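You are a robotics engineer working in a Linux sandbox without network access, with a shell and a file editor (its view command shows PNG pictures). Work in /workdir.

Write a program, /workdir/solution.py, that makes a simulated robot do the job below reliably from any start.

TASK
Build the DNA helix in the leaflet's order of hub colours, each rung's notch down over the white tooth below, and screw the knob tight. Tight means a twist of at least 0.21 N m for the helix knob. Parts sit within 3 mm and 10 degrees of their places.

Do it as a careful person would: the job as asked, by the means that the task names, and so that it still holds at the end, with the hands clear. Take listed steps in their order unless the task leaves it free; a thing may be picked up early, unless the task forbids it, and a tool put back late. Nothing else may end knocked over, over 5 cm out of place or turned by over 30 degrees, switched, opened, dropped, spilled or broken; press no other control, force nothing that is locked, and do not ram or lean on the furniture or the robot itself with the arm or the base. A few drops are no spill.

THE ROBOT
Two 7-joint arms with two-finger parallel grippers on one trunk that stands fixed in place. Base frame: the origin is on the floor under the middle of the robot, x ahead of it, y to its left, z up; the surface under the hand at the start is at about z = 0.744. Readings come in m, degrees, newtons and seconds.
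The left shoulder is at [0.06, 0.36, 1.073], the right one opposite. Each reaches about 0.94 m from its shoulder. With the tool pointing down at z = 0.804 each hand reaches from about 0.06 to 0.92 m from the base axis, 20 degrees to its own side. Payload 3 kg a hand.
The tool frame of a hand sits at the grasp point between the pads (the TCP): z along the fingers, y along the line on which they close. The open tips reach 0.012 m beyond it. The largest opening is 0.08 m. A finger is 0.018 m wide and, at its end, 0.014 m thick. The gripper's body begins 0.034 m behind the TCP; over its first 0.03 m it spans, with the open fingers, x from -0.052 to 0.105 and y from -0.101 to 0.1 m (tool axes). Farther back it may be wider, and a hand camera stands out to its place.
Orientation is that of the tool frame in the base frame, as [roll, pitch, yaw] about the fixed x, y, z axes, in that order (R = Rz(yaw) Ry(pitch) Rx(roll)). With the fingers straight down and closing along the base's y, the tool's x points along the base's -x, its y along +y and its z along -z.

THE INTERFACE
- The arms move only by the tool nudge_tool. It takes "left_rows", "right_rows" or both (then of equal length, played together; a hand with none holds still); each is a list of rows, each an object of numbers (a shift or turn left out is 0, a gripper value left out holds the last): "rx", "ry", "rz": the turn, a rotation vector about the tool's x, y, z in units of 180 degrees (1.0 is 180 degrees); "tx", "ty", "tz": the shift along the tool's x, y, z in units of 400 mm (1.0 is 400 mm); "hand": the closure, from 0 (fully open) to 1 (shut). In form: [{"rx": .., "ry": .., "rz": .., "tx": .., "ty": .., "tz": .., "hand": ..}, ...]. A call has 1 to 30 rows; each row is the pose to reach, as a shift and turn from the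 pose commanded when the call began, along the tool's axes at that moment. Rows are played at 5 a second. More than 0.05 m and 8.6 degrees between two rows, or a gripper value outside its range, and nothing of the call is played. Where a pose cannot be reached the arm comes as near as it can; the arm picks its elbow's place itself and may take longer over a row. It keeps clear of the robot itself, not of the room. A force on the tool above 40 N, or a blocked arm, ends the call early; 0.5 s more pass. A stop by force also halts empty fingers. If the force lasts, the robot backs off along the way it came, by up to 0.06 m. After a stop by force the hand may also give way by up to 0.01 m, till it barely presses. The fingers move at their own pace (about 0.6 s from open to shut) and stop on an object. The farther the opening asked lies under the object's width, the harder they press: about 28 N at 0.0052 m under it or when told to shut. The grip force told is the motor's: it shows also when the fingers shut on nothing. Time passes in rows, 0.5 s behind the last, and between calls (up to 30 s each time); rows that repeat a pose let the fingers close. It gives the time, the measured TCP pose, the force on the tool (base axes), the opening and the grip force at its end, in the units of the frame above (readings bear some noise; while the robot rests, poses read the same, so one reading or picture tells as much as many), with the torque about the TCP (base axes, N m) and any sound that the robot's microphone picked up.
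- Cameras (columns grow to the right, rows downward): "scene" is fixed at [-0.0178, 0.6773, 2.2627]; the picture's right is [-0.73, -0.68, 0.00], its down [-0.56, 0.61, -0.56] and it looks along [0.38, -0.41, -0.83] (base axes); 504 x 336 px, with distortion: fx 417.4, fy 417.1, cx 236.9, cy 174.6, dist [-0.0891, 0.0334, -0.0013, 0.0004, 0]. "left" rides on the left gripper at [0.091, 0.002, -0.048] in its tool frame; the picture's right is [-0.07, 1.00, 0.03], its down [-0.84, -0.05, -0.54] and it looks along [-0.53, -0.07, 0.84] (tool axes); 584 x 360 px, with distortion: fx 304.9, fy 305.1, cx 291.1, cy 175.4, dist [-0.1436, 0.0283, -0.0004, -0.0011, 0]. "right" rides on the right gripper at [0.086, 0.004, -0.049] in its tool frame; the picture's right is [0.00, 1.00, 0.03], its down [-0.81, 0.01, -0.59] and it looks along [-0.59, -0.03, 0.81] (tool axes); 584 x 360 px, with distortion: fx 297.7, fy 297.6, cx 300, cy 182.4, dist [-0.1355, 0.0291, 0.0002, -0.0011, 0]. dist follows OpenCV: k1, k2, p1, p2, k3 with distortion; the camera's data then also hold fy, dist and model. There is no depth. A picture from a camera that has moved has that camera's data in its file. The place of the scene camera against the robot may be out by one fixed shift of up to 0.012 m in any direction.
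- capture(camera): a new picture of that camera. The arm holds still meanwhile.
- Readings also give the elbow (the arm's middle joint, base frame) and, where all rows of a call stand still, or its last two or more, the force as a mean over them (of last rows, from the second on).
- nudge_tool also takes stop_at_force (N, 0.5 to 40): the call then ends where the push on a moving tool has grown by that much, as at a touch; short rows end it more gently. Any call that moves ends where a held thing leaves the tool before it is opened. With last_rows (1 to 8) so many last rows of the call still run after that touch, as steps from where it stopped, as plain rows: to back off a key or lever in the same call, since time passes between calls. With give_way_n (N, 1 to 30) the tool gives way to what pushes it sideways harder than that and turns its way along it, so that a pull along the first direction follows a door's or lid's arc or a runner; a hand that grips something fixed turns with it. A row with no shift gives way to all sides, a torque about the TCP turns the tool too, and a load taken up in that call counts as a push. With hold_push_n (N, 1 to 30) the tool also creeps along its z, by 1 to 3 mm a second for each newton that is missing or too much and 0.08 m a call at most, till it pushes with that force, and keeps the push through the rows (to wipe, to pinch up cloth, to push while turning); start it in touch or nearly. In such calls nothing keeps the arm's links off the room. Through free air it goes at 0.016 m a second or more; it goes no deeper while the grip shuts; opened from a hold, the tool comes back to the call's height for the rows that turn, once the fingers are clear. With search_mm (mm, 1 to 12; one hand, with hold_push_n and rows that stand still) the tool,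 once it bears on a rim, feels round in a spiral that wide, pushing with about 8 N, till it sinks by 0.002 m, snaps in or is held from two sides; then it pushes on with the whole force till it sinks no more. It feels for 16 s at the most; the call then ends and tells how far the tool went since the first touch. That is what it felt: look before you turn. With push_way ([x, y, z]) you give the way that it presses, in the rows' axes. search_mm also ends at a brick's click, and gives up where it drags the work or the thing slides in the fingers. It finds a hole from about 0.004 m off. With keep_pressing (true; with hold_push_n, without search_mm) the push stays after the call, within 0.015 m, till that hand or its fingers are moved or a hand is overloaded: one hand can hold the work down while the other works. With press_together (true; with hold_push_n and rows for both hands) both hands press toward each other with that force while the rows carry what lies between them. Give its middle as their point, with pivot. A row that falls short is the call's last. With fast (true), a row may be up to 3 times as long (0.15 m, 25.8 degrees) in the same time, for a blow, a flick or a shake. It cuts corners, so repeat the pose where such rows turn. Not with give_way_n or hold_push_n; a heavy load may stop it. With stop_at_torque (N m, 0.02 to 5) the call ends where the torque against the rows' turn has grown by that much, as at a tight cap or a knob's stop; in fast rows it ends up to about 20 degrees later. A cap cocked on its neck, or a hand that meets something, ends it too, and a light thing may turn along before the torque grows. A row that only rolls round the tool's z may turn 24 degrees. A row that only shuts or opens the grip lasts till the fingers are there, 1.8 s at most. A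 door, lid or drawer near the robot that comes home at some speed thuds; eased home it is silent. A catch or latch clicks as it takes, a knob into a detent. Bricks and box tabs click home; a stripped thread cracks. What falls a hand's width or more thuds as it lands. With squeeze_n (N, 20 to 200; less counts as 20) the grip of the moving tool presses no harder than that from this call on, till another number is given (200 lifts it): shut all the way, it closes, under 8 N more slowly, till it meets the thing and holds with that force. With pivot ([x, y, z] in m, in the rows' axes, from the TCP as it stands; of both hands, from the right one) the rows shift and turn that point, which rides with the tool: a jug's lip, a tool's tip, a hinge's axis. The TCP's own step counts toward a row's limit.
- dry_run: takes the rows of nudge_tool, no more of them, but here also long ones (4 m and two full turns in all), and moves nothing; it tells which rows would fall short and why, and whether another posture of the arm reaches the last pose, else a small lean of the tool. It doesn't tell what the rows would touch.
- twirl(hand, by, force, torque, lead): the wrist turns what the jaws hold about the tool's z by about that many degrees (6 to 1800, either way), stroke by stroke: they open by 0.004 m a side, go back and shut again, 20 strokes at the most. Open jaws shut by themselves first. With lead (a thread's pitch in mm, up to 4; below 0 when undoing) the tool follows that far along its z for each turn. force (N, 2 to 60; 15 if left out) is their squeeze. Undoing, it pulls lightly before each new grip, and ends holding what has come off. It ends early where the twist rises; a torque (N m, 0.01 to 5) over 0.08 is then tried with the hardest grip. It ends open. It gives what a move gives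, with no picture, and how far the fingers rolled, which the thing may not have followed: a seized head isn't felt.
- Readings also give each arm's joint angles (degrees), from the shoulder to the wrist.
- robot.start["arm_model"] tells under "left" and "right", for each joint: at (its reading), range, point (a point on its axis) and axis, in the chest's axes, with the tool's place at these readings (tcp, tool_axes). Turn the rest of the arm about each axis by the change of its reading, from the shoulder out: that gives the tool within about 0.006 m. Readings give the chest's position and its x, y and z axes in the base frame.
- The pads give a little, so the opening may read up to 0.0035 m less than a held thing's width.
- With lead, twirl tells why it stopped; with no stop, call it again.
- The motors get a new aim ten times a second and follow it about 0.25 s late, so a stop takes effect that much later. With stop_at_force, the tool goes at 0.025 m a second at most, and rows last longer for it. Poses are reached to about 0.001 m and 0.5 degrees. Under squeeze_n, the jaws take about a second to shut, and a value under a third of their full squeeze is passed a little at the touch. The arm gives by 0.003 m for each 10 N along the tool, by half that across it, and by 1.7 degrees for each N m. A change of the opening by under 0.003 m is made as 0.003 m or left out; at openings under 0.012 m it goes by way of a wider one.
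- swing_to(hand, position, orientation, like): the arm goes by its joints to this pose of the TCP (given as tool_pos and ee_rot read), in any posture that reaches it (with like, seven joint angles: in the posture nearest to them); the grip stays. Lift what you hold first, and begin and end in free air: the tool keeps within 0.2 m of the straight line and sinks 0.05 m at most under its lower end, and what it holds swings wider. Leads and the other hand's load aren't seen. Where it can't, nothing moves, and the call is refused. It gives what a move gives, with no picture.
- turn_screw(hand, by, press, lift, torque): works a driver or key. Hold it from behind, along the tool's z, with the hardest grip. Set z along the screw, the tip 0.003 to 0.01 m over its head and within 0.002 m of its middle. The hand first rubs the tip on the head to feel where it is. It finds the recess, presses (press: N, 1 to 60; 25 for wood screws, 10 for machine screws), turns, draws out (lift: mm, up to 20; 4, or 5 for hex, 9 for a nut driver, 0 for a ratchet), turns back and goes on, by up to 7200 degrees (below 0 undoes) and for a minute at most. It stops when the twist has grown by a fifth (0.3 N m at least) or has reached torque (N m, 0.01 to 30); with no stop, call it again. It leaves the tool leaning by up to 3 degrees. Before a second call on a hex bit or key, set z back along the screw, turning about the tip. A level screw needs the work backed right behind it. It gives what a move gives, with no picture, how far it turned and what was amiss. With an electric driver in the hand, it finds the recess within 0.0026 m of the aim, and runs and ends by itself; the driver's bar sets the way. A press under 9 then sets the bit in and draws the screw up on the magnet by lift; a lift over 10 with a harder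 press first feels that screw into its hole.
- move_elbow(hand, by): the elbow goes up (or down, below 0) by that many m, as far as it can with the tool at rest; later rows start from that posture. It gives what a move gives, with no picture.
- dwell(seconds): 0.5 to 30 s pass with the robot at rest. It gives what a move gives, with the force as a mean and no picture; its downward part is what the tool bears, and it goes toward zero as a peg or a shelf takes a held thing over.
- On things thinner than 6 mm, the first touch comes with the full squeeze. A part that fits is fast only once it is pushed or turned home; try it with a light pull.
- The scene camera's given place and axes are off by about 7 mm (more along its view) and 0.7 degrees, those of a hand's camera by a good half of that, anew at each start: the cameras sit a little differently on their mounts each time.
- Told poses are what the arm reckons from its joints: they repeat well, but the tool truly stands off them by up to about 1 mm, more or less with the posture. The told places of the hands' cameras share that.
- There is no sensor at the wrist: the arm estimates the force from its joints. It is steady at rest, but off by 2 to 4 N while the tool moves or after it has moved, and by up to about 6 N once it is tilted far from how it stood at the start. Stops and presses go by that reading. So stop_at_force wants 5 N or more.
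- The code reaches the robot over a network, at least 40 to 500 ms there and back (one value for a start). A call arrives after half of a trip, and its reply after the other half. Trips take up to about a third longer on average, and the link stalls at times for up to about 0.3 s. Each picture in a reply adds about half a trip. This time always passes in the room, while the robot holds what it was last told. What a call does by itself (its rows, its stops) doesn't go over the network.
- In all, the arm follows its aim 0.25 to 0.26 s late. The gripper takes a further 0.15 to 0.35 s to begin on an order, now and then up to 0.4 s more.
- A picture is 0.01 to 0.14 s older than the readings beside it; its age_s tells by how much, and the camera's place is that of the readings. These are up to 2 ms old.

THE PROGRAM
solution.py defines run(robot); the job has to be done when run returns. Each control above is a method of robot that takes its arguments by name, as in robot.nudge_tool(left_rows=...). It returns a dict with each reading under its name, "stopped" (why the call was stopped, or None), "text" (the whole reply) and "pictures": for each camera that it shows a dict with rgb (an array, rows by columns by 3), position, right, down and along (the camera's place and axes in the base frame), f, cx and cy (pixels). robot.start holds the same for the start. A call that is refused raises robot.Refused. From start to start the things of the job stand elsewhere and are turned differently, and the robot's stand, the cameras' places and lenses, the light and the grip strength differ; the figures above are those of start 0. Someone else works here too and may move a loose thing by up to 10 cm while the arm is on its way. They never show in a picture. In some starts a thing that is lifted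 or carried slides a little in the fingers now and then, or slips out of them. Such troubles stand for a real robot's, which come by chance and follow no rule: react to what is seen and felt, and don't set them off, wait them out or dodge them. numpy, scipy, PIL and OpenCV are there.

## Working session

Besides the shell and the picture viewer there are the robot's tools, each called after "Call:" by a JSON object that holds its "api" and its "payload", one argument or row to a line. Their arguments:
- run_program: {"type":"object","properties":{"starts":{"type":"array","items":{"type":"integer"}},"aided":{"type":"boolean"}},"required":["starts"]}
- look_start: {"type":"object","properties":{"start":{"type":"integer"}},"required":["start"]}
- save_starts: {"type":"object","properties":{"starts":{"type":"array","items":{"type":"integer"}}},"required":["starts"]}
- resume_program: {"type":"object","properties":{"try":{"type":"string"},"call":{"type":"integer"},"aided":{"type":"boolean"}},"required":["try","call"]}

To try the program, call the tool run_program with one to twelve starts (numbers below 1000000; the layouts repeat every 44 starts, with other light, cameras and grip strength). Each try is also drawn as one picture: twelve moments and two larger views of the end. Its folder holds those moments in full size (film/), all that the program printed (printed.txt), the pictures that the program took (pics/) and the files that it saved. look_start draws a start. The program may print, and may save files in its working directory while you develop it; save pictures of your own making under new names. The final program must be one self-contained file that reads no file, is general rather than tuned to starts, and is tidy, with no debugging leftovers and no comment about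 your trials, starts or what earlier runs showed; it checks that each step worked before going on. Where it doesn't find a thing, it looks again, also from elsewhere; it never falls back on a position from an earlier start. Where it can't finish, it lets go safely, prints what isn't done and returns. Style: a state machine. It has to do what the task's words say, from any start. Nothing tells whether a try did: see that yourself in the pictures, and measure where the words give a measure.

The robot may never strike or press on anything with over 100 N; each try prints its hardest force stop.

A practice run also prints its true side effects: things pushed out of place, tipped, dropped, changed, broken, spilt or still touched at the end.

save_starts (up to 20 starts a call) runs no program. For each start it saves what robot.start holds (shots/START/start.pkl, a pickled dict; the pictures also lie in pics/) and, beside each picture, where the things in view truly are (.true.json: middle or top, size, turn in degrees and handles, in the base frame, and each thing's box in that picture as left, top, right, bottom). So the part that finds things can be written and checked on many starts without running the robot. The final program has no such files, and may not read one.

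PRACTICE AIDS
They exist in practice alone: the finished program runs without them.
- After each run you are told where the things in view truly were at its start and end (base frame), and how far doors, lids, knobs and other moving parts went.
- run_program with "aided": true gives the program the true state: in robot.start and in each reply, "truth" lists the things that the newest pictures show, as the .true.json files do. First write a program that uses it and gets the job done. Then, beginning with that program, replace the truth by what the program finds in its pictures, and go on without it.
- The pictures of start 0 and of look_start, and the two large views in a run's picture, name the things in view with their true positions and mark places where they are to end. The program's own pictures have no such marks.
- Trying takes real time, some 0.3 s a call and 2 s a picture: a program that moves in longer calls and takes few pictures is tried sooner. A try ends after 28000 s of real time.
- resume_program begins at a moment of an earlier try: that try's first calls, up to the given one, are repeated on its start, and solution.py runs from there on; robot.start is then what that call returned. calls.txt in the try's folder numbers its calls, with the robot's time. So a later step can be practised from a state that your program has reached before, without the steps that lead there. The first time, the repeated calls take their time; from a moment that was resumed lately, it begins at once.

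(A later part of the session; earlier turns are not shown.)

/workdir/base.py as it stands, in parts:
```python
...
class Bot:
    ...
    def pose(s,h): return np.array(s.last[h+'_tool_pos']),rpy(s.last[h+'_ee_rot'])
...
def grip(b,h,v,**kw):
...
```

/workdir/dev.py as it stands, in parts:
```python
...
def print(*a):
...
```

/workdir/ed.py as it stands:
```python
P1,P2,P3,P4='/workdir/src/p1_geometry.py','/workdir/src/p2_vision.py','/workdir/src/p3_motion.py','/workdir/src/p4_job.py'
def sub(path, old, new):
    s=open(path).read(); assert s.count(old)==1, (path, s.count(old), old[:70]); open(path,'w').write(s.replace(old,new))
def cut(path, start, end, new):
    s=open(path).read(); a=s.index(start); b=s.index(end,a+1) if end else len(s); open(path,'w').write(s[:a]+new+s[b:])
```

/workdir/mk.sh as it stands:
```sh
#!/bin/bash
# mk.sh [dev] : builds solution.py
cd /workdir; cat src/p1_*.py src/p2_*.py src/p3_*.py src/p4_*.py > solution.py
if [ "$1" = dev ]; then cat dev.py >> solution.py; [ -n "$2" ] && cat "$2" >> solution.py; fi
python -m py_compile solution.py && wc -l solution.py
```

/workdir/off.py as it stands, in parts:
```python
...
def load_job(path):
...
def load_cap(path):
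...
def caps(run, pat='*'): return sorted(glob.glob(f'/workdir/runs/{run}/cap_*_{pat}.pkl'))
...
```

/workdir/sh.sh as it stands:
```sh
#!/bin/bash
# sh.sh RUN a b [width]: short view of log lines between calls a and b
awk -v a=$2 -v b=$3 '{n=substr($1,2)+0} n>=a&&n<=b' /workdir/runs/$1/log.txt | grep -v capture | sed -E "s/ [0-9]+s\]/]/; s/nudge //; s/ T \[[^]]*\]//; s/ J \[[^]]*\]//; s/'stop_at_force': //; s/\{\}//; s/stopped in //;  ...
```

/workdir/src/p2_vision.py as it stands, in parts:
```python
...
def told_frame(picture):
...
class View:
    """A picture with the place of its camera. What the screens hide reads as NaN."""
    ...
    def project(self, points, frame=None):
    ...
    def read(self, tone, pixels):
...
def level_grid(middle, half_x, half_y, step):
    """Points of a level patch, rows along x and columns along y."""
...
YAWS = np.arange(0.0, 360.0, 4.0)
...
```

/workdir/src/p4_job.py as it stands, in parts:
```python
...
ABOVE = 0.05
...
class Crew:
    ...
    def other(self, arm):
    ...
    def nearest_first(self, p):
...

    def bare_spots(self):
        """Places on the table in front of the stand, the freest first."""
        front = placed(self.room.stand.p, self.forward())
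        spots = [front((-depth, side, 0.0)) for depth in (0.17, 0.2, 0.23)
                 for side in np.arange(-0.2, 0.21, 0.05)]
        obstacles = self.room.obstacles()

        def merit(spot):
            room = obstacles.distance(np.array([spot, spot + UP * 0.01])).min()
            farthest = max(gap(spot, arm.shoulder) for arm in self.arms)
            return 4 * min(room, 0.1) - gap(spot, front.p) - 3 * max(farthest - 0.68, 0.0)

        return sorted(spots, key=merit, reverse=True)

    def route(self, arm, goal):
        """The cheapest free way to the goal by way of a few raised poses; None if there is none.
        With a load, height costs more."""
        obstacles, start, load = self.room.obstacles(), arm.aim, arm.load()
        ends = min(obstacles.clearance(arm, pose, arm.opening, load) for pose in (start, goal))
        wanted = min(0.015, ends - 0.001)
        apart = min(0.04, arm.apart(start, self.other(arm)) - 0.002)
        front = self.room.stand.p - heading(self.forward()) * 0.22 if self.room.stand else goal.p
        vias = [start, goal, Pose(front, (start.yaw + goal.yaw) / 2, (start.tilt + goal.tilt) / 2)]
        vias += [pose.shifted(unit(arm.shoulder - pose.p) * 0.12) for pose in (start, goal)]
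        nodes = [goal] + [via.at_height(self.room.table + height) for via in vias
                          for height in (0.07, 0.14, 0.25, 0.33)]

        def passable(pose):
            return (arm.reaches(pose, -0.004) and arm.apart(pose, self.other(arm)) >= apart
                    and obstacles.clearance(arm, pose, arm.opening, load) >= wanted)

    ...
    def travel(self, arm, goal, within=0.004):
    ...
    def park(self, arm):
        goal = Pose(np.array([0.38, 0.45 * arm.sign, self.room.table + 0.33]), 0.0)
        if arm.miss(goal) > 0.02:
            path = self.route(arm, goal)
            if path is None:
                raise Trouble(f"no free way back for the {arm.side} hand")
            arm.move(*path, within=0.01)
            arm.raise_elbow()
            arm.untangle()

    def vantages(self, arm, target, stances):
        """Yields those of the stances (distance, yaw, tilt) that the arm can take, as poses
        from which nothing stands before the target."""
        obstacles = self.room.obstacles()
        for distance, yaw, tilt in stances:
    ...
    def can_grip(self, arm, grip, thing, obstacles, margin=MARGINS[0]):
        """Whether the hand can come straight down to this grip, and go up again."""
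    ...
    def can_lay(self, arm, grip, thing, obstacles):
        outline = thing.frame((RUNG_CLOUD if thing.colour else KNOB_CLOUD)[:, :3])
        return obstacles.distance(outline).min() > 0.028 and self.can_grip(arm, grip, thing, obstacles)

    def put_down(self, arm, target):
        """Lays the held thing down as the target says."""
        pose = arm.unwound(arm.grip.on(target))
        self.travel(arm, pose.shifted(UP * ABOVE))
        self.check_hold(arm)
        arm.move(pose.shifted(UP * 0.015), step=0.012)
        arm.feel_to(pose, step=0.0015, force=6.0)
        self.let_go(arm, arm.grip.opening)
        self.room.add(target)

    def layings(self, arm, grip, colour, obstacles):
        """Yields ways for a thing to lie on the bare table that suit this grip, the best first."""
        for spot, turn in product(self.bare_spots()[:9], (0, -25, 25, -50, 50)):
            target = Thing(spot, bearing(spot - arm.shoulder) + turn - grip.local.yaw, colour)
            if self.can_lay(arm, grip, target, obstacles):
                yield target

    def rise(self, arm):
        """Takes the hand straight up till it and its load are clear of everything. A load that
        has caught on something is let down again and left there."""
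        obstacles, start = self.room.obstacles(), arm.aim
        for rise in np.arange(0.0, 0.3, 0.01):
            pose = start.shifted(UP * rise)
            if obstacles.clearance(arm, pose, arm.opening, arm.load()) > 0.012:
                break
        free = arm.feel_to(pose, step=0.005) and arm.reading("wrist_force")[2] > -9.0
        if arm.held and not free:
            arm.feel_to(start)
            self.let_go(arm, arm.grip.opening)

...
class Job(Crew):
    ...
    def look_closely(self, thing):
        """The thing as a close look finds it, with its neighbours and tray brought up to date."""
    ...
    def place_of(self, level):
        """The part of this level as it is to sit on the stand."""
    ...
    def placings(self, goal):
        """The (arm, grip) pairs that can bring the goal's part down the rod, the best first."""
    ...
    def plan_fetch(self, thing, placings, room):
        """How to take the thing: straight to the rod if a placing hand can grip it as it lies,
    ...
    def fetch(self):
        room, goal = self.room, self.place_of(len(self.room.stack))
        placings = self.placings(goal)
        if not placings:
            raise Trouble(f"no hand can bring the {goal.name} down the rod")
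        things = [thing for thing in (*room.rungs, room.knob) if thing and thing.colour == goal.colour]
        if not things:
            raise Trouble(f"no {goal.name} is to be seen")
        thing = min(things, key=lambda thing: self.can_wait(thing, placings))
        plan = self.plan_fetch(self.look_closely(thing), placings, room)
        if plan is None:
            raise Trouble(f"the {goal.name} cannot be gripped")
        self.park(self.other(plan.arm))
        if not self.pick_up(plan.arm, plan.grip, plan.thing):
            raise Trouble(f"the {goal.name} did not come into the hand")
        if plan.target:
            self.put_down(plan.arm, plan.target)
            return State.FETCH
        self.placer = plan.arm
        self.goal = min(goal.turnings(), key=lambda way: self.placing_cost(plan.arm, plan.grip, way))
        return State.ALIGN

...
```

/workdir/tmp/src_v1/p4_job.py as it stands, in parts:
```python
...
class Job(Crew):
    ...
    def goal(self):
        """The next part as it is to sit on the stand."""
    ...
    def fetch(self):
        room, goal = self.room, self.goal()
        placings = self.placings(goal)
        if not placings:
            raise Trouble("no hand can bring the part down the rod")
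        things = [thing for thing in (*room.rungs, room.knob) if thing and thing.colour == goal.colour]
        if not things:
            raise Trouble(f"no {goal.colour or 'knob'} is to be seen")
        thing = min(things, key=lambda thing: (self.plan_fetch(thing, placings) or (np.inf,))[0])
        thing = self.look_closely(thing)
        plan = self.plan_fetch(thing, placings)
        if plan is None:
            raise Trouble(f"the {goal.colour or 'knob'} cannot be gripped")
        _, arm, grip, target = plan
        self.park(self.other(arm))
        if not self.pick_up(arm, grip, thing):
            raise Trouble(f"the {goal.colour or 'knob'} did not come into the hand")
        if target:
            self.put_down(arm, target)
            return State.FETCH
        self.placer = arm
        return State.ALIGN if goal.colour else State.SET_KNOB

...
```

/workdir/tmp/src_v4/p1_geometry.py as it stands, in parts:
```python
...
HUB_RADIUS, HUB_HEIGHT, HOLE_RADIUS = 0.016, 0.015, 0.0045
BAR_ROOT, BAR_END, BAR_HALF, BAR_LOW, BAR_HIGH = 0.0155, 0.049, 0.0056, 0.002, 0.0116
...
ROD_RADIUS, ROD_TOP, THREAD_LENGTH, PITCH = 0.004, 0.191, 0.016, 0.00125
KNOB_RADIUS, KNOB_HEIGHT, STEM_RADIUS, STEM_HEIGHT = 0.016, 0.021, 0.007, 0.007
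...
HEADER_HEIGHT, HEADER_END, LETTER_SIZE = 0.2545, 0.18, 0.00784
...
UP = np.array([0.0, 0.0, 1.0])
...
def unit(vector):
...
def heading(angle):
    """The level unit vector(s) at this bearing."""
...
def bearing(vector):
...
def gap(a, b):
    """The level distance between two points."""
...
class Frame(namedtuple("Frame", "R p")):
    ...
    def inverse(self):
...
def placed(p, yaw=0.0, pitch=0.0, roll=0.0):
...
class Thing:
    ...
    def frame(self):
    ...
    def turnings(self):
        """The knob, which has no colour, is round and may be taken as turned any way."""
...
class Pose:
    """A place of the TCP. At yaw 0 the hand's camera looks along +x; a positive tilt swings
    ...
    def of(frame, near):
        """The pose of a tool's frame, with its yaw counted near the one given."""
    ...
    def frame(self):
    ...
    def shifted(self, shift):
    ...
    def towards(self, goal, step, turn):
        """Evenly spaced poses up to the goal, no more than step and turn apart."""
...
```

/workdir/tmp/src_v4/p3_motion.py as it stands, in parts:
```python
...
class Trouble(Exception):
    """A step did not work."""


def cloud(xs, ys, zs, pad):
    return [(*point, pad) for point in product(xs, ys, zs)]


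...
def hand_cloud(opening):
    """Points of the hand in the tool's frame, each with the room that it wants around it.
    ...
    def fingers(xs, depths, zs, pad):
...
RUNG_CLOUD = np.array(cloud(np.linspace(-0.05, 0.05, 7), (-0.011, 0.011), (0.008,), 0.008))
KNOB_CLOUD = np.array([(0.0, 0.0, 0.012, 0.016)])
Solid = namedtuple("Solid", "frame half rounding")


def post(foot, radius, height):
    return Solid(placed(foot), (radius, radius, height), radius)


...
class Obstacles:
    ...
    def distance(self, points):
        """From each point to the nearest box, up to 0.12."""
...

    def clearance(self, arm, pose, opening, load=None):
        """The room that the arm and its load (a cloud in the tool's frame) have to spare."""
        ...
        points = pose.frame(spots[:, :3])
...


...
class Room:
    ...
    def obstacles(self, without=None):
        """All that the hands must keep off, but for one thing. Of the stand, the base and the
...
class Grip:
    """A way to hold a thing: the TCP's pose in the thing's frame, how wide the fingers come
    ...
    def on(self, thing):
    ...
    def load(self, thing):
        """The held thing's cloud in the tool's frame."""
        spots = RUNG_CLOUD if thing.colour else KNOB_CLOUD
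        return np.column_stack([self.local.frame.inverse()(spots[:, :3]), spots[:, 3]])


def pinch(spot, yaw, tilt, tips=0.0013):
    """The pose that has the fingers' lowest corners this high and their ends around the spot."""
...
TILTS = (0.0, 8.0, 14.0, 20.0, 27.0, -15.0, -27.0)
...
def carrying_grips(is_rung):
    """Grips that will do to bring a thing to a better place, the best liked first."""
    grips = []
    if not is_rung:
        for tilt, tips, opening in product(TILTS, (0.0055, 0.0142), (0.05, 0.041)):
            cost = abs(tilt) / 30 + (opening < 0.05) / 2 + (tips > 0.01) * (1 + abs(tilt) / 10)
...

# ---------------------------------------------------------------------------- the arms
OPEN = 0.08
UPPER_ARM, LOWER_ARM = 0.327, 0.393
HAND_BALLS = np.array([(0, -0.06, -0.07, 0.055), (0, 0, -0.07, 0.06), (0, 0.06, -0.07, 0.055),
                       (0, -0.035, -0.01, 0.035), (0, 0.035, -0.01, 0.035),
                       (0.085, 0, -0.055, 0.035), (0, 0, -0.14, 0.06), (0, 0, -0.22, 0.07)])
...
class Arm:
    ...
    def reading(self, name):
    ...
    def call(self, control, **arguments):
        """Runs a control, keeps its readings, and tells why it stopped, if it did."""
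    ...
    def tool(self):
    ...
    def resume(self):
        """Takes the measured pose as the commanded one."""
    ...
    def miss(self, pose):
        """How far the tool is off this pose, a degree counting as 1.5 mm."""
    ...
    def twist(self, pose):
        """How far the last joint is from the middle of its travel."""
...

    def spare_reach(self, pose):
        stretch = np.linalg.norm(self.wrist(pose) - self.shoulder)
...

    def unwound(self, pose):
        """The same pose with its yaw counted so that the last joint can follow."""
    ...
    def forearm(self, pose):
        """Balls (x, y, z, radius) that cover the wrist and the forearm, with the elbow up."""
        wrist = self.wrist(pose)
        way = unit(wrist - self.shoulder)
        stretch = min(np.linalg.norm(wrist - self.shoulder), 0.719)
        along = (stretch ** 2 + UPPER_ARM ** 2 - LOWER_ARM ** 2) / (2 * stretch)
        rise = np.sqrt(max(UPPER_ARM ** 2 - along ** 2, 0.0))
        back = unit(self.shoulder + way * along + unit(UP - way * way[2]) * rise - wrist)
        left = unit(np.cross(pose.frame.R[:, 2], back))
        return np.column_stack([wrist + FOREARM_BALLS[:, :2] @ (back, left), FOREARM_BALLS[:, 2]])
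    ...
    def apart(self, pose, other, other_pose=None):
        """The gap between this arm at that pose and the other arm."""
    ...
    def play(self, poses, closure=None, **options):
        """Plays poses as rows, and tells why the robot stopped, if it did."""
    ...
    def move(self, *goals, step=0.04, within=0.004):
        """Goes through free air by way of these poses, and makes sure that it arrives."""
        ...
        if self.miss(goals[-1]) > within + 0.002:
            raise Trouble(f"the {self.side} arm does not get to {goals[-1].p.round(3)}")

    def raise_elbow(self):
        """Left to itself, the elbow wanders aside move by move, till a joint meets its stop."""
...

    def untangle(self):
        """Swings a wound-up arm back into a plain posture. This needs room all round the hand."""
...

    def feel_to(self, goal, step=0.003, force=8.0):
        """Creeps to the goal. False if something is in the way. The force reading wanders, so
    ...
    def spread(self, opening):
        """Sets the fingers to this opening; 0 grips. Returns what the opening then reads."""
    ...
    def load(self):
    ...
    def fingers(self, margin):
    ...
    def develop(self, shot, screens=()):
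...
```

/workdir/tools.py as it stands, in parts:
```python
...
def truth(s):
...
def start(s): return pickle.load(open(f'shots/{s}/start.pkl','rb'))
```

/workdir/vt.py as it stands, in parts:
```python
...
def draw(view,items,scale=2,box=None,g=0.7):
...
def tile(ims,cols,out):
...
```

```bash
cd /workdir && cat > tmp/b1.py <<'EOF'
exec(open('/workdir/off.py').read())
import re
job=load_job(sorted(glob.glob('runs/025_start11/st_*'))[0])
def bend(arm,pose):
    wrist=arm.wrist(pose); way=unit(wrist-arm.shoulder); st=min(np.linalg.norm(wrist-arm.shoulder),0.719)
    ang=np.degrees(np.arccos(np.clip((st**2+LOWER_ARM**2-UPPER_ARM**2)/(2*st*LOWER_ARM),-1,1)))
    slope=np.degrees(np.arccos(-way[2]))-ang-12.1
    out=unit(way*(1,1,0)); z=pose.frame.R[:,2]
    return slope-np.degrees(np.arctan2(z@out,-z[2])), np.degrees(np.arcsin(z@np.cross(UP,out)))
R=[]
for f in sorted(glob.glob('runs/02[45]*/log.txt')):
    for l in open(f):
        m=re.match(r'\[(\d+) .*nudge ([lr]) (\d+) \{.*?\} (\[.*?\]) (\[.*?\]) F.* J (\[.*?\])',l)
        if not m or m[3]=='1': continue
        arm=job.arms[m[2]=='r']; pose=Pose.of(placed(eval(m[4]),*eval(m[5])[::-1]),0); J=eval(m[6])
        R.append((*bend(arm,pose),*J))
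R=np.array(R); print(len(R))
for lo in range(-70,40,8):
    s=(R[:,0]>=lo)&(R[:,0]<lo+8)
    if s.any(): print(lo,s.sum(),'J6 pct',np.percentile(R[s,7],[0,10,50,100]),'atlimit',(R[s,7]<-31).sum(),'|J3|>60',(abs(R[s,4])>60).sum(),'|J5|>100',(abs(R[s,6])>100).sum(),'side',np.abs(R[s,1]).max().round(), 'J4max',R[s,5].max())
EOF
python tmp/b1.py; cat tmp/lay.py tmp/f2.py tmp/f3.py
```

```text
6241
-38 91 J6 pct [-33. -33. -33.  27.] atlimit 81 |J3|>60 1 |J5|>100 4 side 13.0 J4max 164.0
-30 122 J6 pct [-32. -29. -25.  32.] atlimit 1 |J3|>60 5 |J5|>100 4 side 16.0 J4max 163.0
-22 120 J6 pct [-24. -22. -18.  30.] atlimit 0 |J3|>60 6 |J5|>100 11 side 17.0 J4max 153.0
-14 226 J6 pct [-15. -12.  -8.  32.] atlimit 0 |J3|>60 14 |J5|>100 6 side 30.0 J4max 164.0
-6 133 J6 pct [-33.  -4.   0.  36.] atlimit 5 |J3|>60 13 |J5|>100 5 side 31.0 J4max 159.0
2 243 J6 pct [ 2.  5.  9. 36.] atlimit 0 |J3|>60 28 |J5|>100 0 side 30.0 J4max 159.0
10 629 J6 pct [-33.  12.  16.  39.] atlimit 39 |J3|>60 91 |J5|>100 39 side 49.0 J4max 157.0
18 630 J6 pct [-33.  20.  24.  42.] atlimit 30 |J3|>60 46 |J5|>100 30 side 27.0 J4max 161.0
26 567 J6 pct [26. 28. 32. 71.] atlimit 0 |J3|>60 9 |J5|>100 0 side 49.0 J4max 163.0
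34 564 J6 pct [34. 36. 40. 66.] atlimit 0 |J3|>60 9 |J5|>100 0 side 49.0 J4max 148.0
exec(open('/workdir/off.py').read())
def layout(s):
    job=load_job(sorted(glob.glob('/workdir/runs/021_start3/st_*_fetch.pkl'))[0])
    off=placed([1.029,.105,.875],5.0).inverse()(job.room.sheet.p)
    T=truth(s)+(truth(s+44) if s<2 else []); by=lambda n:[t for t in truth(s) if t['name']==n or n=='tray' and 'tray' in t['name']]
    st=by('helix stand')[0]; z=st['foot_top_z'][0]; foot=lambda t:np.array([*t['centre'][:2],t['foot_top_z'][0]])
    R=job.room=Room(z,Thing(foot(st),st['yaw']))
    lf=by('helix leaflet')
    if lf: R.sheet=placed(lf[0]['centre'],(lf[0]['yaw']+180)%180-90)@placed(off)
    R.trays=[Thing(foot(t),t['yaw']) for t in by('tray')]
    if not lf:
        y=np.mean([t.yaw%180-90 for t in R.trays] or [0]); R.sheet=placed(R.stand.p+heading(y)*.37+UP*HEADER_HEIGHT,y); job.guess=1
    R.rungs=[Thing(foot(t),t['yaw'],'red') for t in by('helix rung')]
    R.knob=Thing(foot(by('helix knob')[0])) if by('helix knob') else None
    return job
exec(open('/workdir/tmp/lay.py').read())
for s in range(int(sys.argv[1]),44,2):
    try: job=layout(s)
    except IndexError: print(s,'nostand'); continue
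    R=job.room; out=[]; t0=time.time()
    costs=[]
    pl=job.placings(job.place_of(0)); pk=job.placings(job.place_of(10))
    for level in range(11):
        g=job.place_of(level); p=job.placings(g)
        out.append('%s%.1f'%(p[0][0].side[0],min(job.placing_cost(*p[0],w) for w in g.turnings())) if p else 'NONE')
        if level<10: R.stack.append(g)
    R.stack.pop()
    for th in R.rungs+[R.knob]*bool(R.knob):
        q=pl if th.colour else pk; plan=job.plan_fetch(th,q) if q else None; costs.append('NONE' if plan is None else '%.0f'%plan.cost)
    print(s,'guess'*hasattr(job,'guess'),max(out,key=lambda o:o[1:]),out[-1],'|',*costs)
exec(open('/workdir/tmp/lay.py').read())
for s in range(int(sys.argv[1]),44,2):
    job=layout(s); R=job.room
    if s in (2,25): R.sheet=load_job(sorted(glob.glob(f'/workdir/runs/021_start{s}/st_*_fetch.pkl'))[0]).room.sheet
    pl=job.placings(job.place_of(0)); c=lambda th:(job.plan_fetch(th,pl) or (99,))[0]
    A=[c(th) for th in R.rungs]; R.stack=[job.place_of(l) for l in range(9)]; B=[]
    for th in list(R.rungs): R.rungs=[th]; B.append(c(th))
    o=['%.0f/%.0f'%ab for ab in zip(A,B) if max(ab)>2.5]
    if o: print(s,*o)
```

```bash
cd /workdir && grep -E "pick|close|PRINT|LOST" runs/025_start37/log.txt | awk '{n=substr($1,2)+0} (n>=195&&n<=400)||(n>=530&&n<=605)' | sed -E 's/ [0-9]+s\]/]/; s/  +/ /g; s/, /,/g; s/ z \[.*//' | cut -c1-170; ./sh.sh 025_start37 211 221
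```

```text
[197] pick True left w 0.0114 tilt 0.0 op 0.028 cost 0.0 true [0.645,0.148,0.804] yaw 78.0 tilt 0
[208] close blue [0.3944 0.0242 0.7415] 137.0 true [0.395,0.024,0.75] yaw 135.0 tilt 0
[213] fit pick_up d [-0.7 -0.3 0. ] [ 0. 0. -1.8] sup 0.55 202 | at [0.3952 0.0239 0.7415] 135.2 true [0.395,0.024,0.75] yaw 135.0 tilt 0
[217] LOST blue rung 0.0
[222] pick False left w 0.0114 tilt 27.0 op 0.026 cost 0.0 true [0.395,0.024,0.75] yaw 135.0 tilt 0
[222] PRINT FETCH: the blue rung did not come into the hand
[245] close blue [0.3948 0.0244 0.7415] 137.1 true [0.395,0.024,0.75] yaw 135.0 tilt 0
[251] fit pick_up d [-0.1 0.4 0. ] [ 0. 0. -1.9] sup 0.53 208 | at [0.3946 0.024 0.7415] 135.2 true [0.395,0.024,0.75] yaw 135.0 tilt 0
[260] pick False left w 0.0114 tilt 27.0 op 0.026 cost 0.0 true [0.395,0.024,0.75] yaw 135.0 tilt 0
[260] PRINT FETCH: the blue rung did not come into the hand
[284] close blue [0.3951 0.0247 0.7415] 137.1 true [0.395,0.024,0.75] yaw 135.0 tilt 0
[291] fit pick_up d [-0.5 1. 0. ] [ 0. 0. -1.6] sup 0.53 201 | at [0.3948 0.0236 0.7415] 135.5 true [0.395,0.024,0.75] yaw 135.0 tilt 0
[301] pick False left w 0.0114 tilt 27.0 op 0.026 cost 0.0 true [0.395,0.024,0.75] yaw 135.0 tilt 0
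[301] PRINT FETCH: the blue rung did not come into the hand
[324] close blue [0.3948 0.0244 0.7415] 137.3 true [0.395,0.024,0.75] yaw 135.0 tilt 0
[331] fit pick_up d [0. 0.6 0. ] [ 0. 0. -2.] sup 0.52 207 | at [0.3944 0.0239 0.7415] 135.3 true [0.395,0.024,0.75] yaw 135.0 tilt 0
[340] pick False left w 0.0114 tilt 27.0 op 0.026 cost 0.0 true [0.395,0.024,0.75] yaw 135.0 tilt 0
[340] PRINT FETCH: the blue rung did not come into the hand
[365] close blue [0.3952 0.0243 0.7415] 137.5 true [0.395,0.024,0.75] yaw 135.0 tilt 0
[373] fit pick_up d [1.4 0.2 0. ] [ 0. 0. -2.1] sup 0.51 206 | at [0.3941 0.0251 0.7415] 135.4 true [0.395,0.024,0.75] yaw 135.0 tilt 0
[381] pick True left w 0.0114 tilt 27.0 op 0.026 cost 0.0 true [0.396,0.024,0.8] yaw 137.0 tilt 0
[534] close yellow [0.3937 0.0263 0.7415] -46.7 true [0.394,0.025,0.75] yaw -45.0 tilt 0
[539] fit pick_up d [-0.2 -1.1 0. ] [0. 0. 1.1] sup 0.61 177 | at [0.3928 0.0257 0.7415] -45.7 true [0.394,0.025,0.75] yaw -45.0 tilt 0
[543] LOST yellow rung 0.0
[548] pick False left w 0.0114 tilt 27.0 op 0.026 cost 0.0 true [0.394,0.025,0.75] yaw -45.0 tilt 0
[548] PRINT FETCH: the yellow rung did not come into the hand
[570] close yellow [0.3932 0.0266 0.7415] -46.9 true [0.394,0.025,0.75] yaw -45.0 tilt 0
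[576] fit pick_up d [0. 0. 0.] [0. 0. 0.] sup 0.0 176 | at [0.3932 0.0266 0.7415] -46.9 true [0.319,0.042,0.75] yaw -44.0 tilt 0
[576] pick False left w 0.0114 tilt 27.0 op 0.026 cost 0.0 true [0.319,0.042,0.75] yaw -44.0 tilt 0
[576] PRINT FETCH: the yellow rung did not come into the hand
[600] close yellow [0.3192 0.0437 0.7415] -45.3 true [0.319,0.042,0.75] yaw -44.0 tilt 0
[603] PRINT FETCH: no free way for the left hand
[211] l 6 [0.3685,0.0478,0.807] [180.0,27.2,137.1] F [-0.3,1.9,-1.4] op 0.0262 
[212] l 1 [0.3686,0.0477,0.807] [180.0,27.2,137.1] F [-0.2,1.9,-1.5] op 0.0262 
[213] fit pick_up d [-0.7 -0.3 0. ] [ 0. 0. -1.8] sup 0.55 202 | at [0.3952 0.0239 0.7415] 135.2 true [0.395,0.024,0.75] yaw 135.0 tilt 0 z [0.741,0.7
[214] l 2 [0.3687,0.0482,0.7828] [180.0,27.2,137.1] F [-1.3,0.4,-2.0] op 0.0262 
[215] l 10 {8.0} [0.3697,0.0471,0.7717] [-180.0,26.6,137.1] F [-0.3,-0.3,-0.9] op 0.0262 
[216] l 1 [0.3697,0.0471,0.7717] [-180.0,26.6,137.1] F [-0.4,-0.2,-1.0] op 0.0 
[217] l 1 [0.3697,0.0471,0.7717] [-180.0,26.6,137.1] F [-0.4,-0.3,-1.0] op 0.0 
[217] LOST blue rung 0.0
[218] l 1 [0.3697,0.0471,0.7717] [-180.0,26.6,137.1] F [-0.3,-0.2,-1.0] op 0.026 
[219] l 1 [0.3697,0.0471,0.7717] [-180.0,26.6,137.1] F [-0.4,-0.2,-1.0] op 0.026 
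[220] l 6 [0.3695,0.0471,0.8216] [180.0,26.6,137.0] F [-0.5,0.6,-1.9] op 0.026 
[221] l 2 [0.3695,0.0471,0.8215] [180.0,26.6,137.0] F [-0.6,0.7,-1.9] op 0.026 
```

```bash
cd /workdir && cat > tmp/b2.py <<'EOF'
exec(open('/workdir/off.py').read())
ims=[]
for run,col in (('025_start7',''),('025_start68','blue')):
    job=load_job(sorted(glob.glob(f'runs/{run}/st_*_recover.pkl'))[-1]); R=job.room
    print(run,'sheet',R.sheet.p,bearing(R.sheet.R[:,0]),[(t.p,t.yaw) for t in R.trays])
    for th in [t for t in (*R.rungs,R.knob) if t.colour==col]:
        ob=R.obstacles(); print(th, R.sheet.inverse()(th.p))
        best={}
        for arm in job.arms:
            for g in carrying_grips(bool(col)):
                for way in th.turnings():
                    pose=arm.unwound(g.on(way))
                    if abs(arm.twist(pose))>135 or arm.spare_reach(pose)<-0.01: continue
                    c=min(ob.clearance(arm,pose.shifted(UP*r),g.opening) for r in (0,.012,.025,.05))
                    h=hand_cloud(round(g.opening,3)); d=ob.distance(pose.frame(h[:,:3]))-h[:,3]; fa=arm.forearm(pose)
                    best[(arm.side,g.local.tilt,g.width)]=max(best.get((arm.side,g.local.tilt,g.width),(-9,)),(round(min(c,arm.spare_reach(pose)),4),round(c,4),round(arm.spare_reach(pose),4),round(pose.yaw),h[d.argmin()].round(3).tolist(),round(np.min(ob.distance(fa[:,:3])-fa[:,3]),3)))
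        for k,v in sorted(best.items(),key=lambda kv:-kv[1][0])[:6]: print('  ',k,*v)
    j,a,s=load_cap(caps(run,'fetch_*')[-1]); ims.append(draw(a.develop(s),[],1))
tile(ims,2,'tmp/o.png')
EOF
python tmp/b2.py
```

```text
025_start7 sheet [0.994  0.0544 0.9961] 9.5 [(array([ 0.7517, -0.2435,  0.7416]), np.float64(92.70682359826517)), (array([0.6845, 0.2806, 0.7416]), np.float64(98.86516430416741))]
Thing(p=array([ 0.9291, -0.2209,  0.7416]), yaw=0.0, colour='') [-0.1095 -0.2608 -0.2545]
   ('right', 27.0, 0.031) -0.0052 -0.002 -0.0052 20 [-0.009, 0.043, -0.008, 0.002] 0.04
   ('right', -27.0, 0.031) -0.012 -0.012 -0.0048 180 [0.022, -0.09, -0.044, 0.012] 0.04
025_start68 sheet [ 1.0377 -0.2525  0.9946] -15.5 [(array([ 0.6631, -0.5193,  0.7401]), np.float64(80.09083140074685)), (array([ 0.8052, -0.0105,  0.7401]), np.float64(69.36141635047602))]
Thing(p=array([0.8972, 0.0913, 0.7441]), yaw=np.float64(155.42287134750336), colour='blue') [-0.2273  0.2938 -0.2505]
   ('left', 20.0, 0.0114) -0.001 -0.001 0.0093 -25 [0.004, 0.023, 0.006, 0.001] 0.04
   ('left', 27.0, 0.0114) -0.003 -0.003 0.0243 -25 [0.079, 0.016, -0.034, 0.004] 0.04
   ('left', 27.0, 0.031) -0.0057 -0.001 -0.0057 -13 [-0.009, 0.026, 0.012, 0.001] 0.04
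   ('left', -27.0, 0.031) -0.0057 -0.001 -0.0057 -193 [-0.009, -0.026, 0.012, 0.001] 0.04
   ('left', 14.0, 0.0114) -0.0063 -0.001 -0.0063 -25 [0.004, 0.023, 0.012, 0.001] 0.04
```

View /workdir/tmp/o.png

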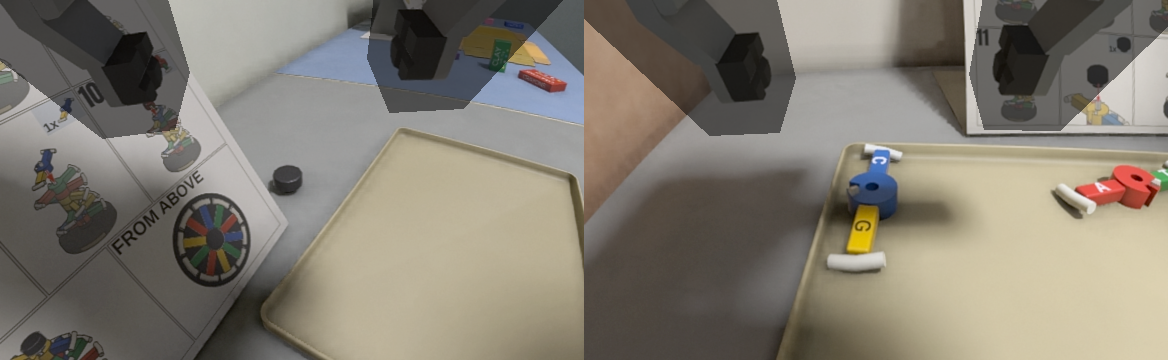

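```bash
cd /workdir && cat > tmp/b3.py <<'EOF'
exec(open('/workdir/off.py').read())
ims=[]
for s in (6,37,11,24,19,13,16,3):
    d=pickle.load(open(f'shots/{s}/start.pkl','rb')); pic=d['pictures']['scene']; v=View(pic,told_frame(pic),np.ones(3))
    st=[t for t in truth(s) if t['name']=='helix stand'][0]
    g=level_grid(np.array([0.65,0,st['foot_top_z'][0]]),0.55,0.9,0.005)[::-1,::-1]
    im=cv2.remap(pic['rgb'],v.project(g).astype(np.float32),None,cv2.INTER_LINEAR)[...,::-1].copy()
    for x in (0.3,0.4): im[int((1.2-x)/0.005),::4]=(255,0,255)
    cv2.circle(im,(int((0.9-st['centre'][1])/0.005),int((1.2-st['centre'][0])/0.005)),46,(0,255,0),1)
    ims.append(im)
tile(ims,4,'tmp/o.png')
EOF
python tmp/b3.py
```

```text
(no output)
```

View /workdir/tmp/o.png

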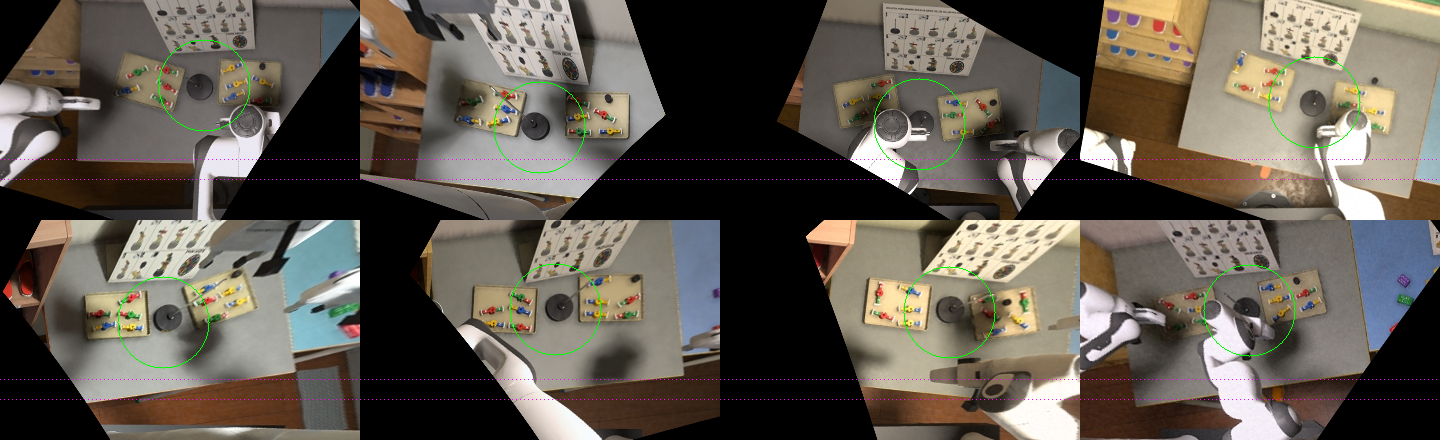

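```bash
cd /workdir && cat > tmp/e.py <<'EOF'
import sys; sys.path.insert(0,'/workdir')
from ed import *
cut(P3,'    def spare_reach(self','    def unwound(self','''    def limb(self, pose):
        """The wrist's place and the direction from there to the elbow, with the elbow up."""
        wrist = self.wrist(pose)
        way = unit(wrist - self.shoulder)
        stretch = min(np.linalg.norm(wrist - self.shoulder), 0.719)
        along = (stretch ** 2 + UPPER_ARM ** 2 - LOWER_ARM ** 2) / (2 * stretch)
        rise = np.sqrt(max(UPPER_ARM ** 2 - along ** 2, 0.0))
        return wrist, unit(self.shoulder + way * along + unit(UP - way * way[2]) * rise - wrist)

    def spare_reach(self, pose):
        """How far the arm is from its limits: stretched out, folded up, or the wrist bent back
        or twisted to its stop. A degree counts as 4 mm."""
        wrist, back = self.limb(pose)
        stretch = np.linalg.norm(wrist - self.shoulder)
        plane = np.array([-UP, unit((wrist - self.shoulder) * (1, 1, 0))])
        bend = bearing(plane @ pose.frame.R[:, 2]) - bearing(plane @ -back)
        return min(0.717 - stretch, stretch - 0.25,
                   0.004 * (MOST_BEND - bend), 0.004 * (MOST_TWIST - abs(self.twist(pose))))

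    def reaches(self, pose, spare):
        return self.spare_reach(pose) >= spare

''')
cut(P3,'''        wrist = self.wrist(pose)
        way = unit(wrist - self.shoulder)
        stretch = min(np.linalg.norm(wrist - self.shoulder), 0.719)
        along = (stretch ** 2 + UPPER_ARM ** 2 - LOWER_ARM ** 2) / (2 * stretch)
        rise = np.sqrt(max(UPPER_ARM ** 2 - along ** 2, 0.0))
        back =''','        left = unit(np.cross','        wrist, back = self.limb(pose)\n')
sub(P3,'UPPER_ARM, LOWER_ARM = 0.327, 0.393\n','UPPER_ARM, LOWER_ARM = 0.327, 0.393\nMOST_BEND, MOST_TWIST = 13.0, 138.0\n')
sub(P3,'''    """A step did not work."""
''','''    """A step did not work."""


class Stuck(Trouble):
    """An arm touches nothing, but its joints do not get it to its aim."""
''')
sub(P3,'raise Trouble(f"the {self.side} arm does not get to','raise Stuck(f"the {self.side} arm does not get to')
cut(P3,'    def untangle(self','    def feel_to(','''    def untangle(self, goal):
        """Swings a wound-up arm to the goal in a plain posture. This needs room all round."""
        joints = self.reading("joint angles")
        if max(abs(joints[2]), abs(joints[4])) > 60.0 or self.miss(goal) > 0.02:
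            turn = -self.sign * bearing(goal.p - self.shoulder)
            angles = Rotation.from_matrix(goal.frame.R).as_euler("xyz", degrees=True)
            self.call("swing_to", hand=self.side, position=goal.p.tolist(),
                      orientation=angles.tolist(), like=[turn, -30.0, 0.0, 150.0, 0.0, 60.0, turn])
            self.aim = goal
            self.resume()

''')
sub(P3,'product(TILTS, (0.0055, 0.0142), (0.05, 0.041))','product((*TILTS, 35.0, -38.0), (0.0055, 0.0142), (0.05, 0.041))')
sub(P3,'''# ---------------------------------------------------------------------------- the arms
''','''def touches(thing):
    """Ways to set the shut fingers on the thing's top, the most upright first."""
    spots = [(0.0, KNOB_HEIGHT)]
    if thing.colour:
        spots = [(0.0, HUB_HEIGHT), (0.0312, BAR_HIGH), (-0.0312, BAR_HIGH)]
    return [Grip(pinch(np.array([x, 0.0, 0.0]) + heading(yaw) * 0.00017 * tilt, yaw, tilt, top), 0.0, 0.0)
            for (x, top), tilt, yaw in product(spots, (0.0, 15.0, 27.0, 35.0, -35.0, 42.0, -50.0),
                                               np.arange(0.0, 360.0, 15.0))]


# ---------------------------------------------------------------------------- the arms
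''')
sub(P3,'''Solid = namedtuple("Solid", "frame half rounding")
''','''Solid = namedtuple("Solid", "frame half rounding")


def cloud_of(thing):
    return RUNG_CLOUD if thing.colour else KNOB_CLOUD
''')
sub(P3,'spots = RUNG_CLOUD if thing.colour else KNOB_CLOUD','spots = cloud_of(thing)')
sub(P3,'''    def clearance(self, arm, pose''','''    def around(self, thing):
        """The distances from the points of a lying thing to the nearest box."""
        return self.distance(thing.frame(cloud_of(thing)[:, :3]))

    def clearance(self, arm, pose''')
cut(P4,'        outline = thing.frame((RUNG_CLOUD','    def put_down','''        return obstacles.around(thing).min() > 0.028 and self.can_grip(arm, grip, thing, obstacles)

''')
cut(P4,'    def bare_spots(self','    def route(','''    def bare_spots(self):
        """Places on the table in front of the leaflet and the stand, the best first."""
        stand = self.room.stand.p
        sheet = self.room.sheet or placed(stand + (0.32, 0.0, HEADER_HEIGHT))
        spots = sheet(level_grid(np.array([-0.41, 0.0, -HEADER_HEIGHT]), 0.12, 0.28, 0.04))
        spots = [spot for spot in map(self.room.ground, spots.reshape(-1, 3))
                 if spot[2] == self.room.table]
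        obstacles = self.room.obstacles()

        def merit(spot):
            room = obstacles.distance(np.array([spot, spot + UP * 0.01])).min()
            nearest, farthest = sorted(gap(spot, arm.shoulder) for arm in self.arms)
            return (4 * min(room, 0.1) - gap(spot, stand)
                    - 3 * max(farthest - 0.68, 0.0) - max(0.5 - nearest, 0.0))

        return sorted(spots, key=merit, reverse=True)

''')
sub(P4,'''        apart = min(0.04, arm.apart(start, self.other(arm)) - 0.002)
''','''        apart = min(0.04, arm.apart(start, self.other(arm)) - 0.002)
        spare = min(0.0, arm.spare_reach(start)) - 0.004
''')
sub(P4,'arm.reaches(pose, -0.004) and','arm.reaches(pose, spare) and')
sub(P4,'''            arm.move(*path, within=0.01)
            arm.raise_elbow()
            arm.untangle()
''','''            try:
                arm.move(*path, within=0.01)
            except Stuck:
                if arm.tool().p[2] < self.room.table + ROD_TOP + 0.06:
                    raise
            arm.raise_elbow()
            arm.untangle(goal)
''')
sub(P4,'product(self.bare_spots()[:9], (0, -25, 25, -50, 50))','product(self.bare_spots()[:12], (0, -25, 25, -50, 50, -75, 75, -100, 100))')
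sub(P4,'''    def rise(self, arm):
''','''    def slide_clear(self, thing):
        """Draws a thing that no grip gets at a little way towards free room and the nearer arm,
        under a light press of the shut fingers."""
        arm, obstacles = self.nearest_first(thing.p)[0], self.room.obstacles(without=thing)

        def at(shift):
            return replace(thing, p=thing.p + shift)

        def merit(shift):
            room = np.minimum(obstacles.around(at(shift)), 0.025)
            return room.min() + room.mean() - 0.4 * max(gap(at(shift).p, arm.shoulder), 0.78)

        tightest = min(obstacles.around(thing).min(), cloud_of(thing)[0, 3]) - 0.0005
        shifts = [shift for shift in np.vstack([heading(YAWS[::4]) * way for way in (0.012, 0.03)])
                  if all(obstacles.around(at(shift * share)).min() > tightest
                         for share in (0.25, 0.5, 0.75, 1.0))]
        for shift, touch in product(sorted(shifts, key=merit, reverse=True)[:8], touches(thing)):
            if all(self.can_grip(arm, touch, way, obstacles) for way in (thing, at(shift))):
                pose = arm.unwound(touch.on(thing))
                arm.spread(0.0)
                self.travel(arm, pose.shifted(UP * ABOVE))
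                arm.move(pose.shifted(UP * 0.012), step=0.012)
                arm.feel_to(pose, step=0.0015, force=6.0)
                arm.play([arm.aim] * 5 + arm.aim.towards(arm.aim.shifted(shift), 0.002, 1.0),
                         hold_push_n=6.0, push_way=(-UP @ pose.frame.R).tolist())
                arm.resume()
                arm.move(arm.aim.shifted(UP * ABOVE), step=0.012)
                return

    def rise(self, arm):
''')
sub(P4,'''        plan = self.plan_fetch(self.look_closely(thing), placings, room)
        if plan is None:
            raise Trouble(f"the {goal.name} cannot be gripped")
''','''        thing = self.look_closely(thing)
        plan = self.plan_fetch(thing, placings, room)
        if plan is None:
            self.slide_clear(thing)
            raise Trouble(f"the {goal.name} could not be gripped where it lay")
''')
EOF
python tmp/e.py && ./mk.sh dev && (time python tmp/f2.py 0 > tmp/f2a.txt & python tmp/f2.py 1 > tmp/f2b.txt; wait) 2>&1 | grep real; sort -n tmp/f2a.txt tmp/f2b.txt
```

```text
2155 solution.py
real	0m2.729s
```

```bash
cd /workdir && python tmp/f2.py 0 2>&1 | tail -5
```

```text
Traceback (most recent call last):
  File "/workdir/tmp/f2.py", line 14, in <module>
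    q=pl if th.colour else pk; plan=job.plan_fetch(th,q) if q else None; costs.append('NONE' if plan is None else '%.0f'%plan.cost)
                                    ~~~~~~~~~~~~~~^^^^^^
TypeError: Job.plan_fetch() missing 1 required positional argument: 'room'
```

```bash
cd /workdir && sed -i 's/plan_fetch(th,q)/plan_fetch(th,q,R)/' tmp/f2.py && (time (python tmp/f2.py 0 > tmp/f2a.txt & python tmp/f2.py 1 > tmp/f2b.txt; wait)) 2>&1 | tail -8; sort -n tmp/f2a.txt tmp/f2b.txt | sed 's/ -1/ ./g' | paste - - 
cat > tmp/b4.py <<'EOF'
exec(open('/workdir/off.py').read())
for run,col in (('025_start7',''),('025_start68','blue'),('025_start37','yellow'),('025_start11','red')):
    job=load_job(sorted(glob.glob(f'runs/{run}/st_*_fetch.pkl'))[-1]); R=job.room
    pl=job.placings(job.place_of(len(R.stack)))
    print(run,R.stand.p,np.array(job.bare_spots()[:3])[:,:2].ravel())
    for th in [t for t in (*R.rungs,R.knob) if t.colour==col]:
        t0=time.time(); p=job.plan_fetch(th,pl,R); print('  ',th.p,p and (round(p.cost,1),p.arm.side,p.grip.local.tilt,p.target and p.target.p),round(time.time()-t0,1))
EOF
python tmp/b4.py; cat res.py
```

```text
real	1m7.661s
user	2m14.094s
sys	0m0.139s
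0 guess l1.1 l1.1 | 0 . 0 0 0 0 0 0 . 0 0	1  r1.5 r1.5 | 0 0 0 3 0 0 0 0 0 0 .
2 guess l1.0 l1.0 | 0 0 . 21 1 . 0 . . 0 0	3 guess l1.0 l1.0 | 0 0 0 0 0 0 0 3 0 0 1
4 guess l1.0 l1.0 | 0 1 4 0 0 0 0 0 0 0 0	5 guess l1.0 l1.0 | 0 0 0 0 . . 0 0 0 0 .
6 guess r1.5 r1.5 | 1 0 0 0 3 0 0 0 0 0 0	7  l1.0 l1.0 | . 0 0 0 0 1 0 0 0 0 1
8  l1.0 l1.0 | 0 0 . 0 . 0 0 . . 0 .	9  r1.4 r1.4 | 0 0 0 0 0 0 0 0 0 0 .
10 guess l1.0 l1.0 | 1 0 0 . 0 0 0 0 0 0 .	11 guess l1.0 l1.0 | 1 0 0 0 0 0 0 0 0 1 .
12 guess r1.2 r1.2 | 0 0 0 0 0 0 0 0 0 0 1	13 guess r1.2 r1.2 | 0 3 0 0 . 0 0 0 . 0 0
14  l1.0 l1.0 | 0 0 . 0 0 0 0 0 . 0 .	15  l1.0 l1.0 | . . 0 0 0 . 0 0 . 0 .
16 guess r1.6 r1.5 | 0 0 0 0 0 0 0 0 0 0 .	17 guess r1.2 r1.2 | 0 0 1 0 0 1 0 0 0 0 .
18 guess l1.0 l1.0 | 0 0 0 0 . 0 0 . 0 0 .	19 guess l1.0 l1.0 | . 0 0 0 . 0 2 1 0 0 1
20 guess l1.0 l1.0 | 0 0 0 . . 0 0 . . 0 .	21 guess l1.0 l1.0 | 0 . . 0 0 1 0 0 0 . .
22 guess r1.2 r1.2 | 0 0 0 0 0 1 0 0 . 0 0	23 guess l1.0 l1.0 | 1 0 0 0 0 0 . 0 0 0 .
24 guess r1.3 r1.3 | 0 0 0 0 0 1 0 0 0 0 .	25 guess l1.0 l1.0 | 0 0 0 0 0 0 1 NONE 0 0 1
26 guess l1.0 l1.0 | 0 0 0 0 0 0 0 0 0 0 .	27 guess r1.6 r1.5 | 0 . . 0 0 1 0 0 0 1 0
28  l1.0 l1.0 | 0 0 1 0 . . 0 0 0 0 .	29 guess r1.2 r1.2 | 0 0 0 0 . 0 0 0 0 0 0
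30 guess l1.0 l1.0 | 0 . . 0 1 0 1 . 0 0 0	31  l1.0 l1.0 | 0 0 0 0 0 0 0 0 0 0 .
32 guess l1.1 l1.1 | 0 0 0 0 4 4 0 0 0 0 1	33 guess l1.0 l1.0 | 0 2 0 0 . . . 0 0 0 0
34  l1.0 l1.0 | 0 . 0 . . 0 1 0 1 0 .	35 guess l1.0 l1.0 | 0 0 0 2 0 0 0 0 0 0 1
36 guess l1.0 l1.0 | 0 0 0 0 0 0 0 . 0 0 .	37  l1.0 l1.0 | 0 0 . 0 0 . 0 0 0 0 .
38 guess l1.0 l1.0 | 0 0 0 0 0 0 0 0 0 0 .	39 guess l1.0 l1.0 | 1 0 0 0 0 0 . 0 0 0 .
40  l1.0 l1.0 | 0 0 . . 0 1 . 0 . 0 .	41 guess l1.0 l1.0 | 0 0 0 . 0 0 0 0 0 . .
42 guess r1.2 r1.2 | 0 0 0 0 0 . 0 0 0 0 1	43 guess r1.4 r1.4 | 0 0 0 0 0 0 0 0 0 0 .
025_start7 [0.6937 0.0135 0.7416] [ 0.5107 -0.0265  0.5041  0.013   0.5173 -0.0659]
   [ 0.9278 -0.2198  0.7416] None 0.3
025_start68 [ 0.6888 -0.2737  0.7401] [ 0.5162 -0.1494  0.5269 -0.1108  0.5376 -0.0723]
   [0.8965 0.0914 0.7441] None 0.2
025_start37 [0.5628 0.0043 0.7415] [ 0.437  -0.0845  0.4217  0.1189  0.4419 -0.0448]
   [ 0.6044 -0.2055  0.7455] (0.0, 'right', 0.0, array([ 0.437 , -0.0845,  0.7415])) 0.1
   [0.3193 0.0412 0.7415] (-1.0, 'right', 27.0, None) 0.0
025_start11 [ 0.5768 -0.0961  0.7367] [0.4942 0.0619 0.4543 0.0651 0.4911 0.022 ]
   [ 0.4076 -0.0825  0.7367] (0.0, 'right', 0.0, array([0.4942, 0.0619, 0.7367])) 0.1
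# res.py RUN CALL STATE [extra.py]: builds a dev solution.py that goes on from a pickled state
import sys,subprocess,glob
run,call,state=sys.argv[1],int(sys.argv[2]),sys.argv[3]
import os; at=int(os.environ.get("AT",call)); f=glob.glob(f"/workdir/runs/{run}*/st_{call:04d}_{state}.pkl")[0]; call=at
blob=open(f,'rb').read()
src=open('/workdir/off.py').read(); dec=src[src.index('def _dec'):src.index('def load_job')]
code=dec+f'''
_BLOB={blob!r}
def _resumed(robot):
    d = pickle.loads(_BLOB); _T['n'] = {call}; _T['truth'] = d['truth']
    arms = [Arm.__new__(Arm), Arm.__new__(Arm)]; readings = dict(d['readings']); readings.update({{k: v for k, v in robot.start.items() if k.startswith(('left_', 'right_', 'chest'))}})
    for a, s in zip(arms, d['arms']):
        a.__dict__.update({{k: _dec(v, arms) for k, v in s.items()}}); a.readings = readings; a.robot = robot
    real = Crew.__init__; Crew.__init__ = lambda s, r: None
    job = Job(robot); Crew.__init__ = real
    job.__dict__.update({{k: _dec(v, arms) for k, v in d['job'].items()}}); job.arms = arms
    return job
def _go(job): job.run(State['{state.upper()}'])
def _run(robot): _go(_resumed(robot))
'''
if len(sys.argv)>4: code+=open(sys.argv[4]).read()
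open('/workdir/tmp/extra.py','w').write(code)
subprocess.run(['/workdir/mk.sh','dev','/workdir/tmp/extra.py'])
print(f.split('/')[3],call)
```

```bash
cd /workdir && cat > tmp/e.py <<'EOF'
import sys; sys.path.insert(0,'/workdir')
from ed import *
sub(P4,'''        return obstacles.around(thing).min() > 0.028 and self.can_grip(arm, grip, thing, obstacles)
''','''        return (obstacles.around(thing).min() > 0.028
                and arm.reaches(arm.unwound(grip.on(thing)), 0.015)
                and self.can_grip(arm, grip, thing, obstacles))
''')
EOF
python tmp/e.py; sed -i 's/abs(arm.twist(pose))>135 or //' tmp/b2.py; python tmp/b2.py | head -7 | cut -c1-150
```

```text
025_start7 sheet [0.994  0.0544 0.9961] 9.5 [(array([ 0.7517, -0.2435,  0.7416]), np.float64(92.70682359826517)), (array([0.6845, 0.2806, 0.7416]), np
Thing(p=array([ 0.9291, -0.2209,  0.7416]), yaw=0.0, colour='') [-0.1095 -0.2608 -0.2545]
   ('right', 35.0, 0.031) -0.002 -0.002 0.0078 20 [-0.009, 0.043, -0.008, 0.002] 0.04
   ('right', -38.0, 0.031) -0.004 -0.004 0.0117 180 [0.022, -0.09, -0.044, 0.012] 0.04
   ('right', 27.0, 0.031) -0.0052 -0.002 -0.0052 20 [-0.009, 0.043, -0.008, 0.002] 0.04
   ('right', -27.0, 0.031) -0.012 -0.012 -0.0048 180 [0.022, -0.09, -0.044, 0.012] 0.04
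025_start68 sheet [ 1.0377 -0.2525  0.9946] -15.5 [(array([ 0.6631, -0.5193,  0.7401]), np.float64(80.09083140074685)), (array([ 0.8052, -0.0105,  0.7
```

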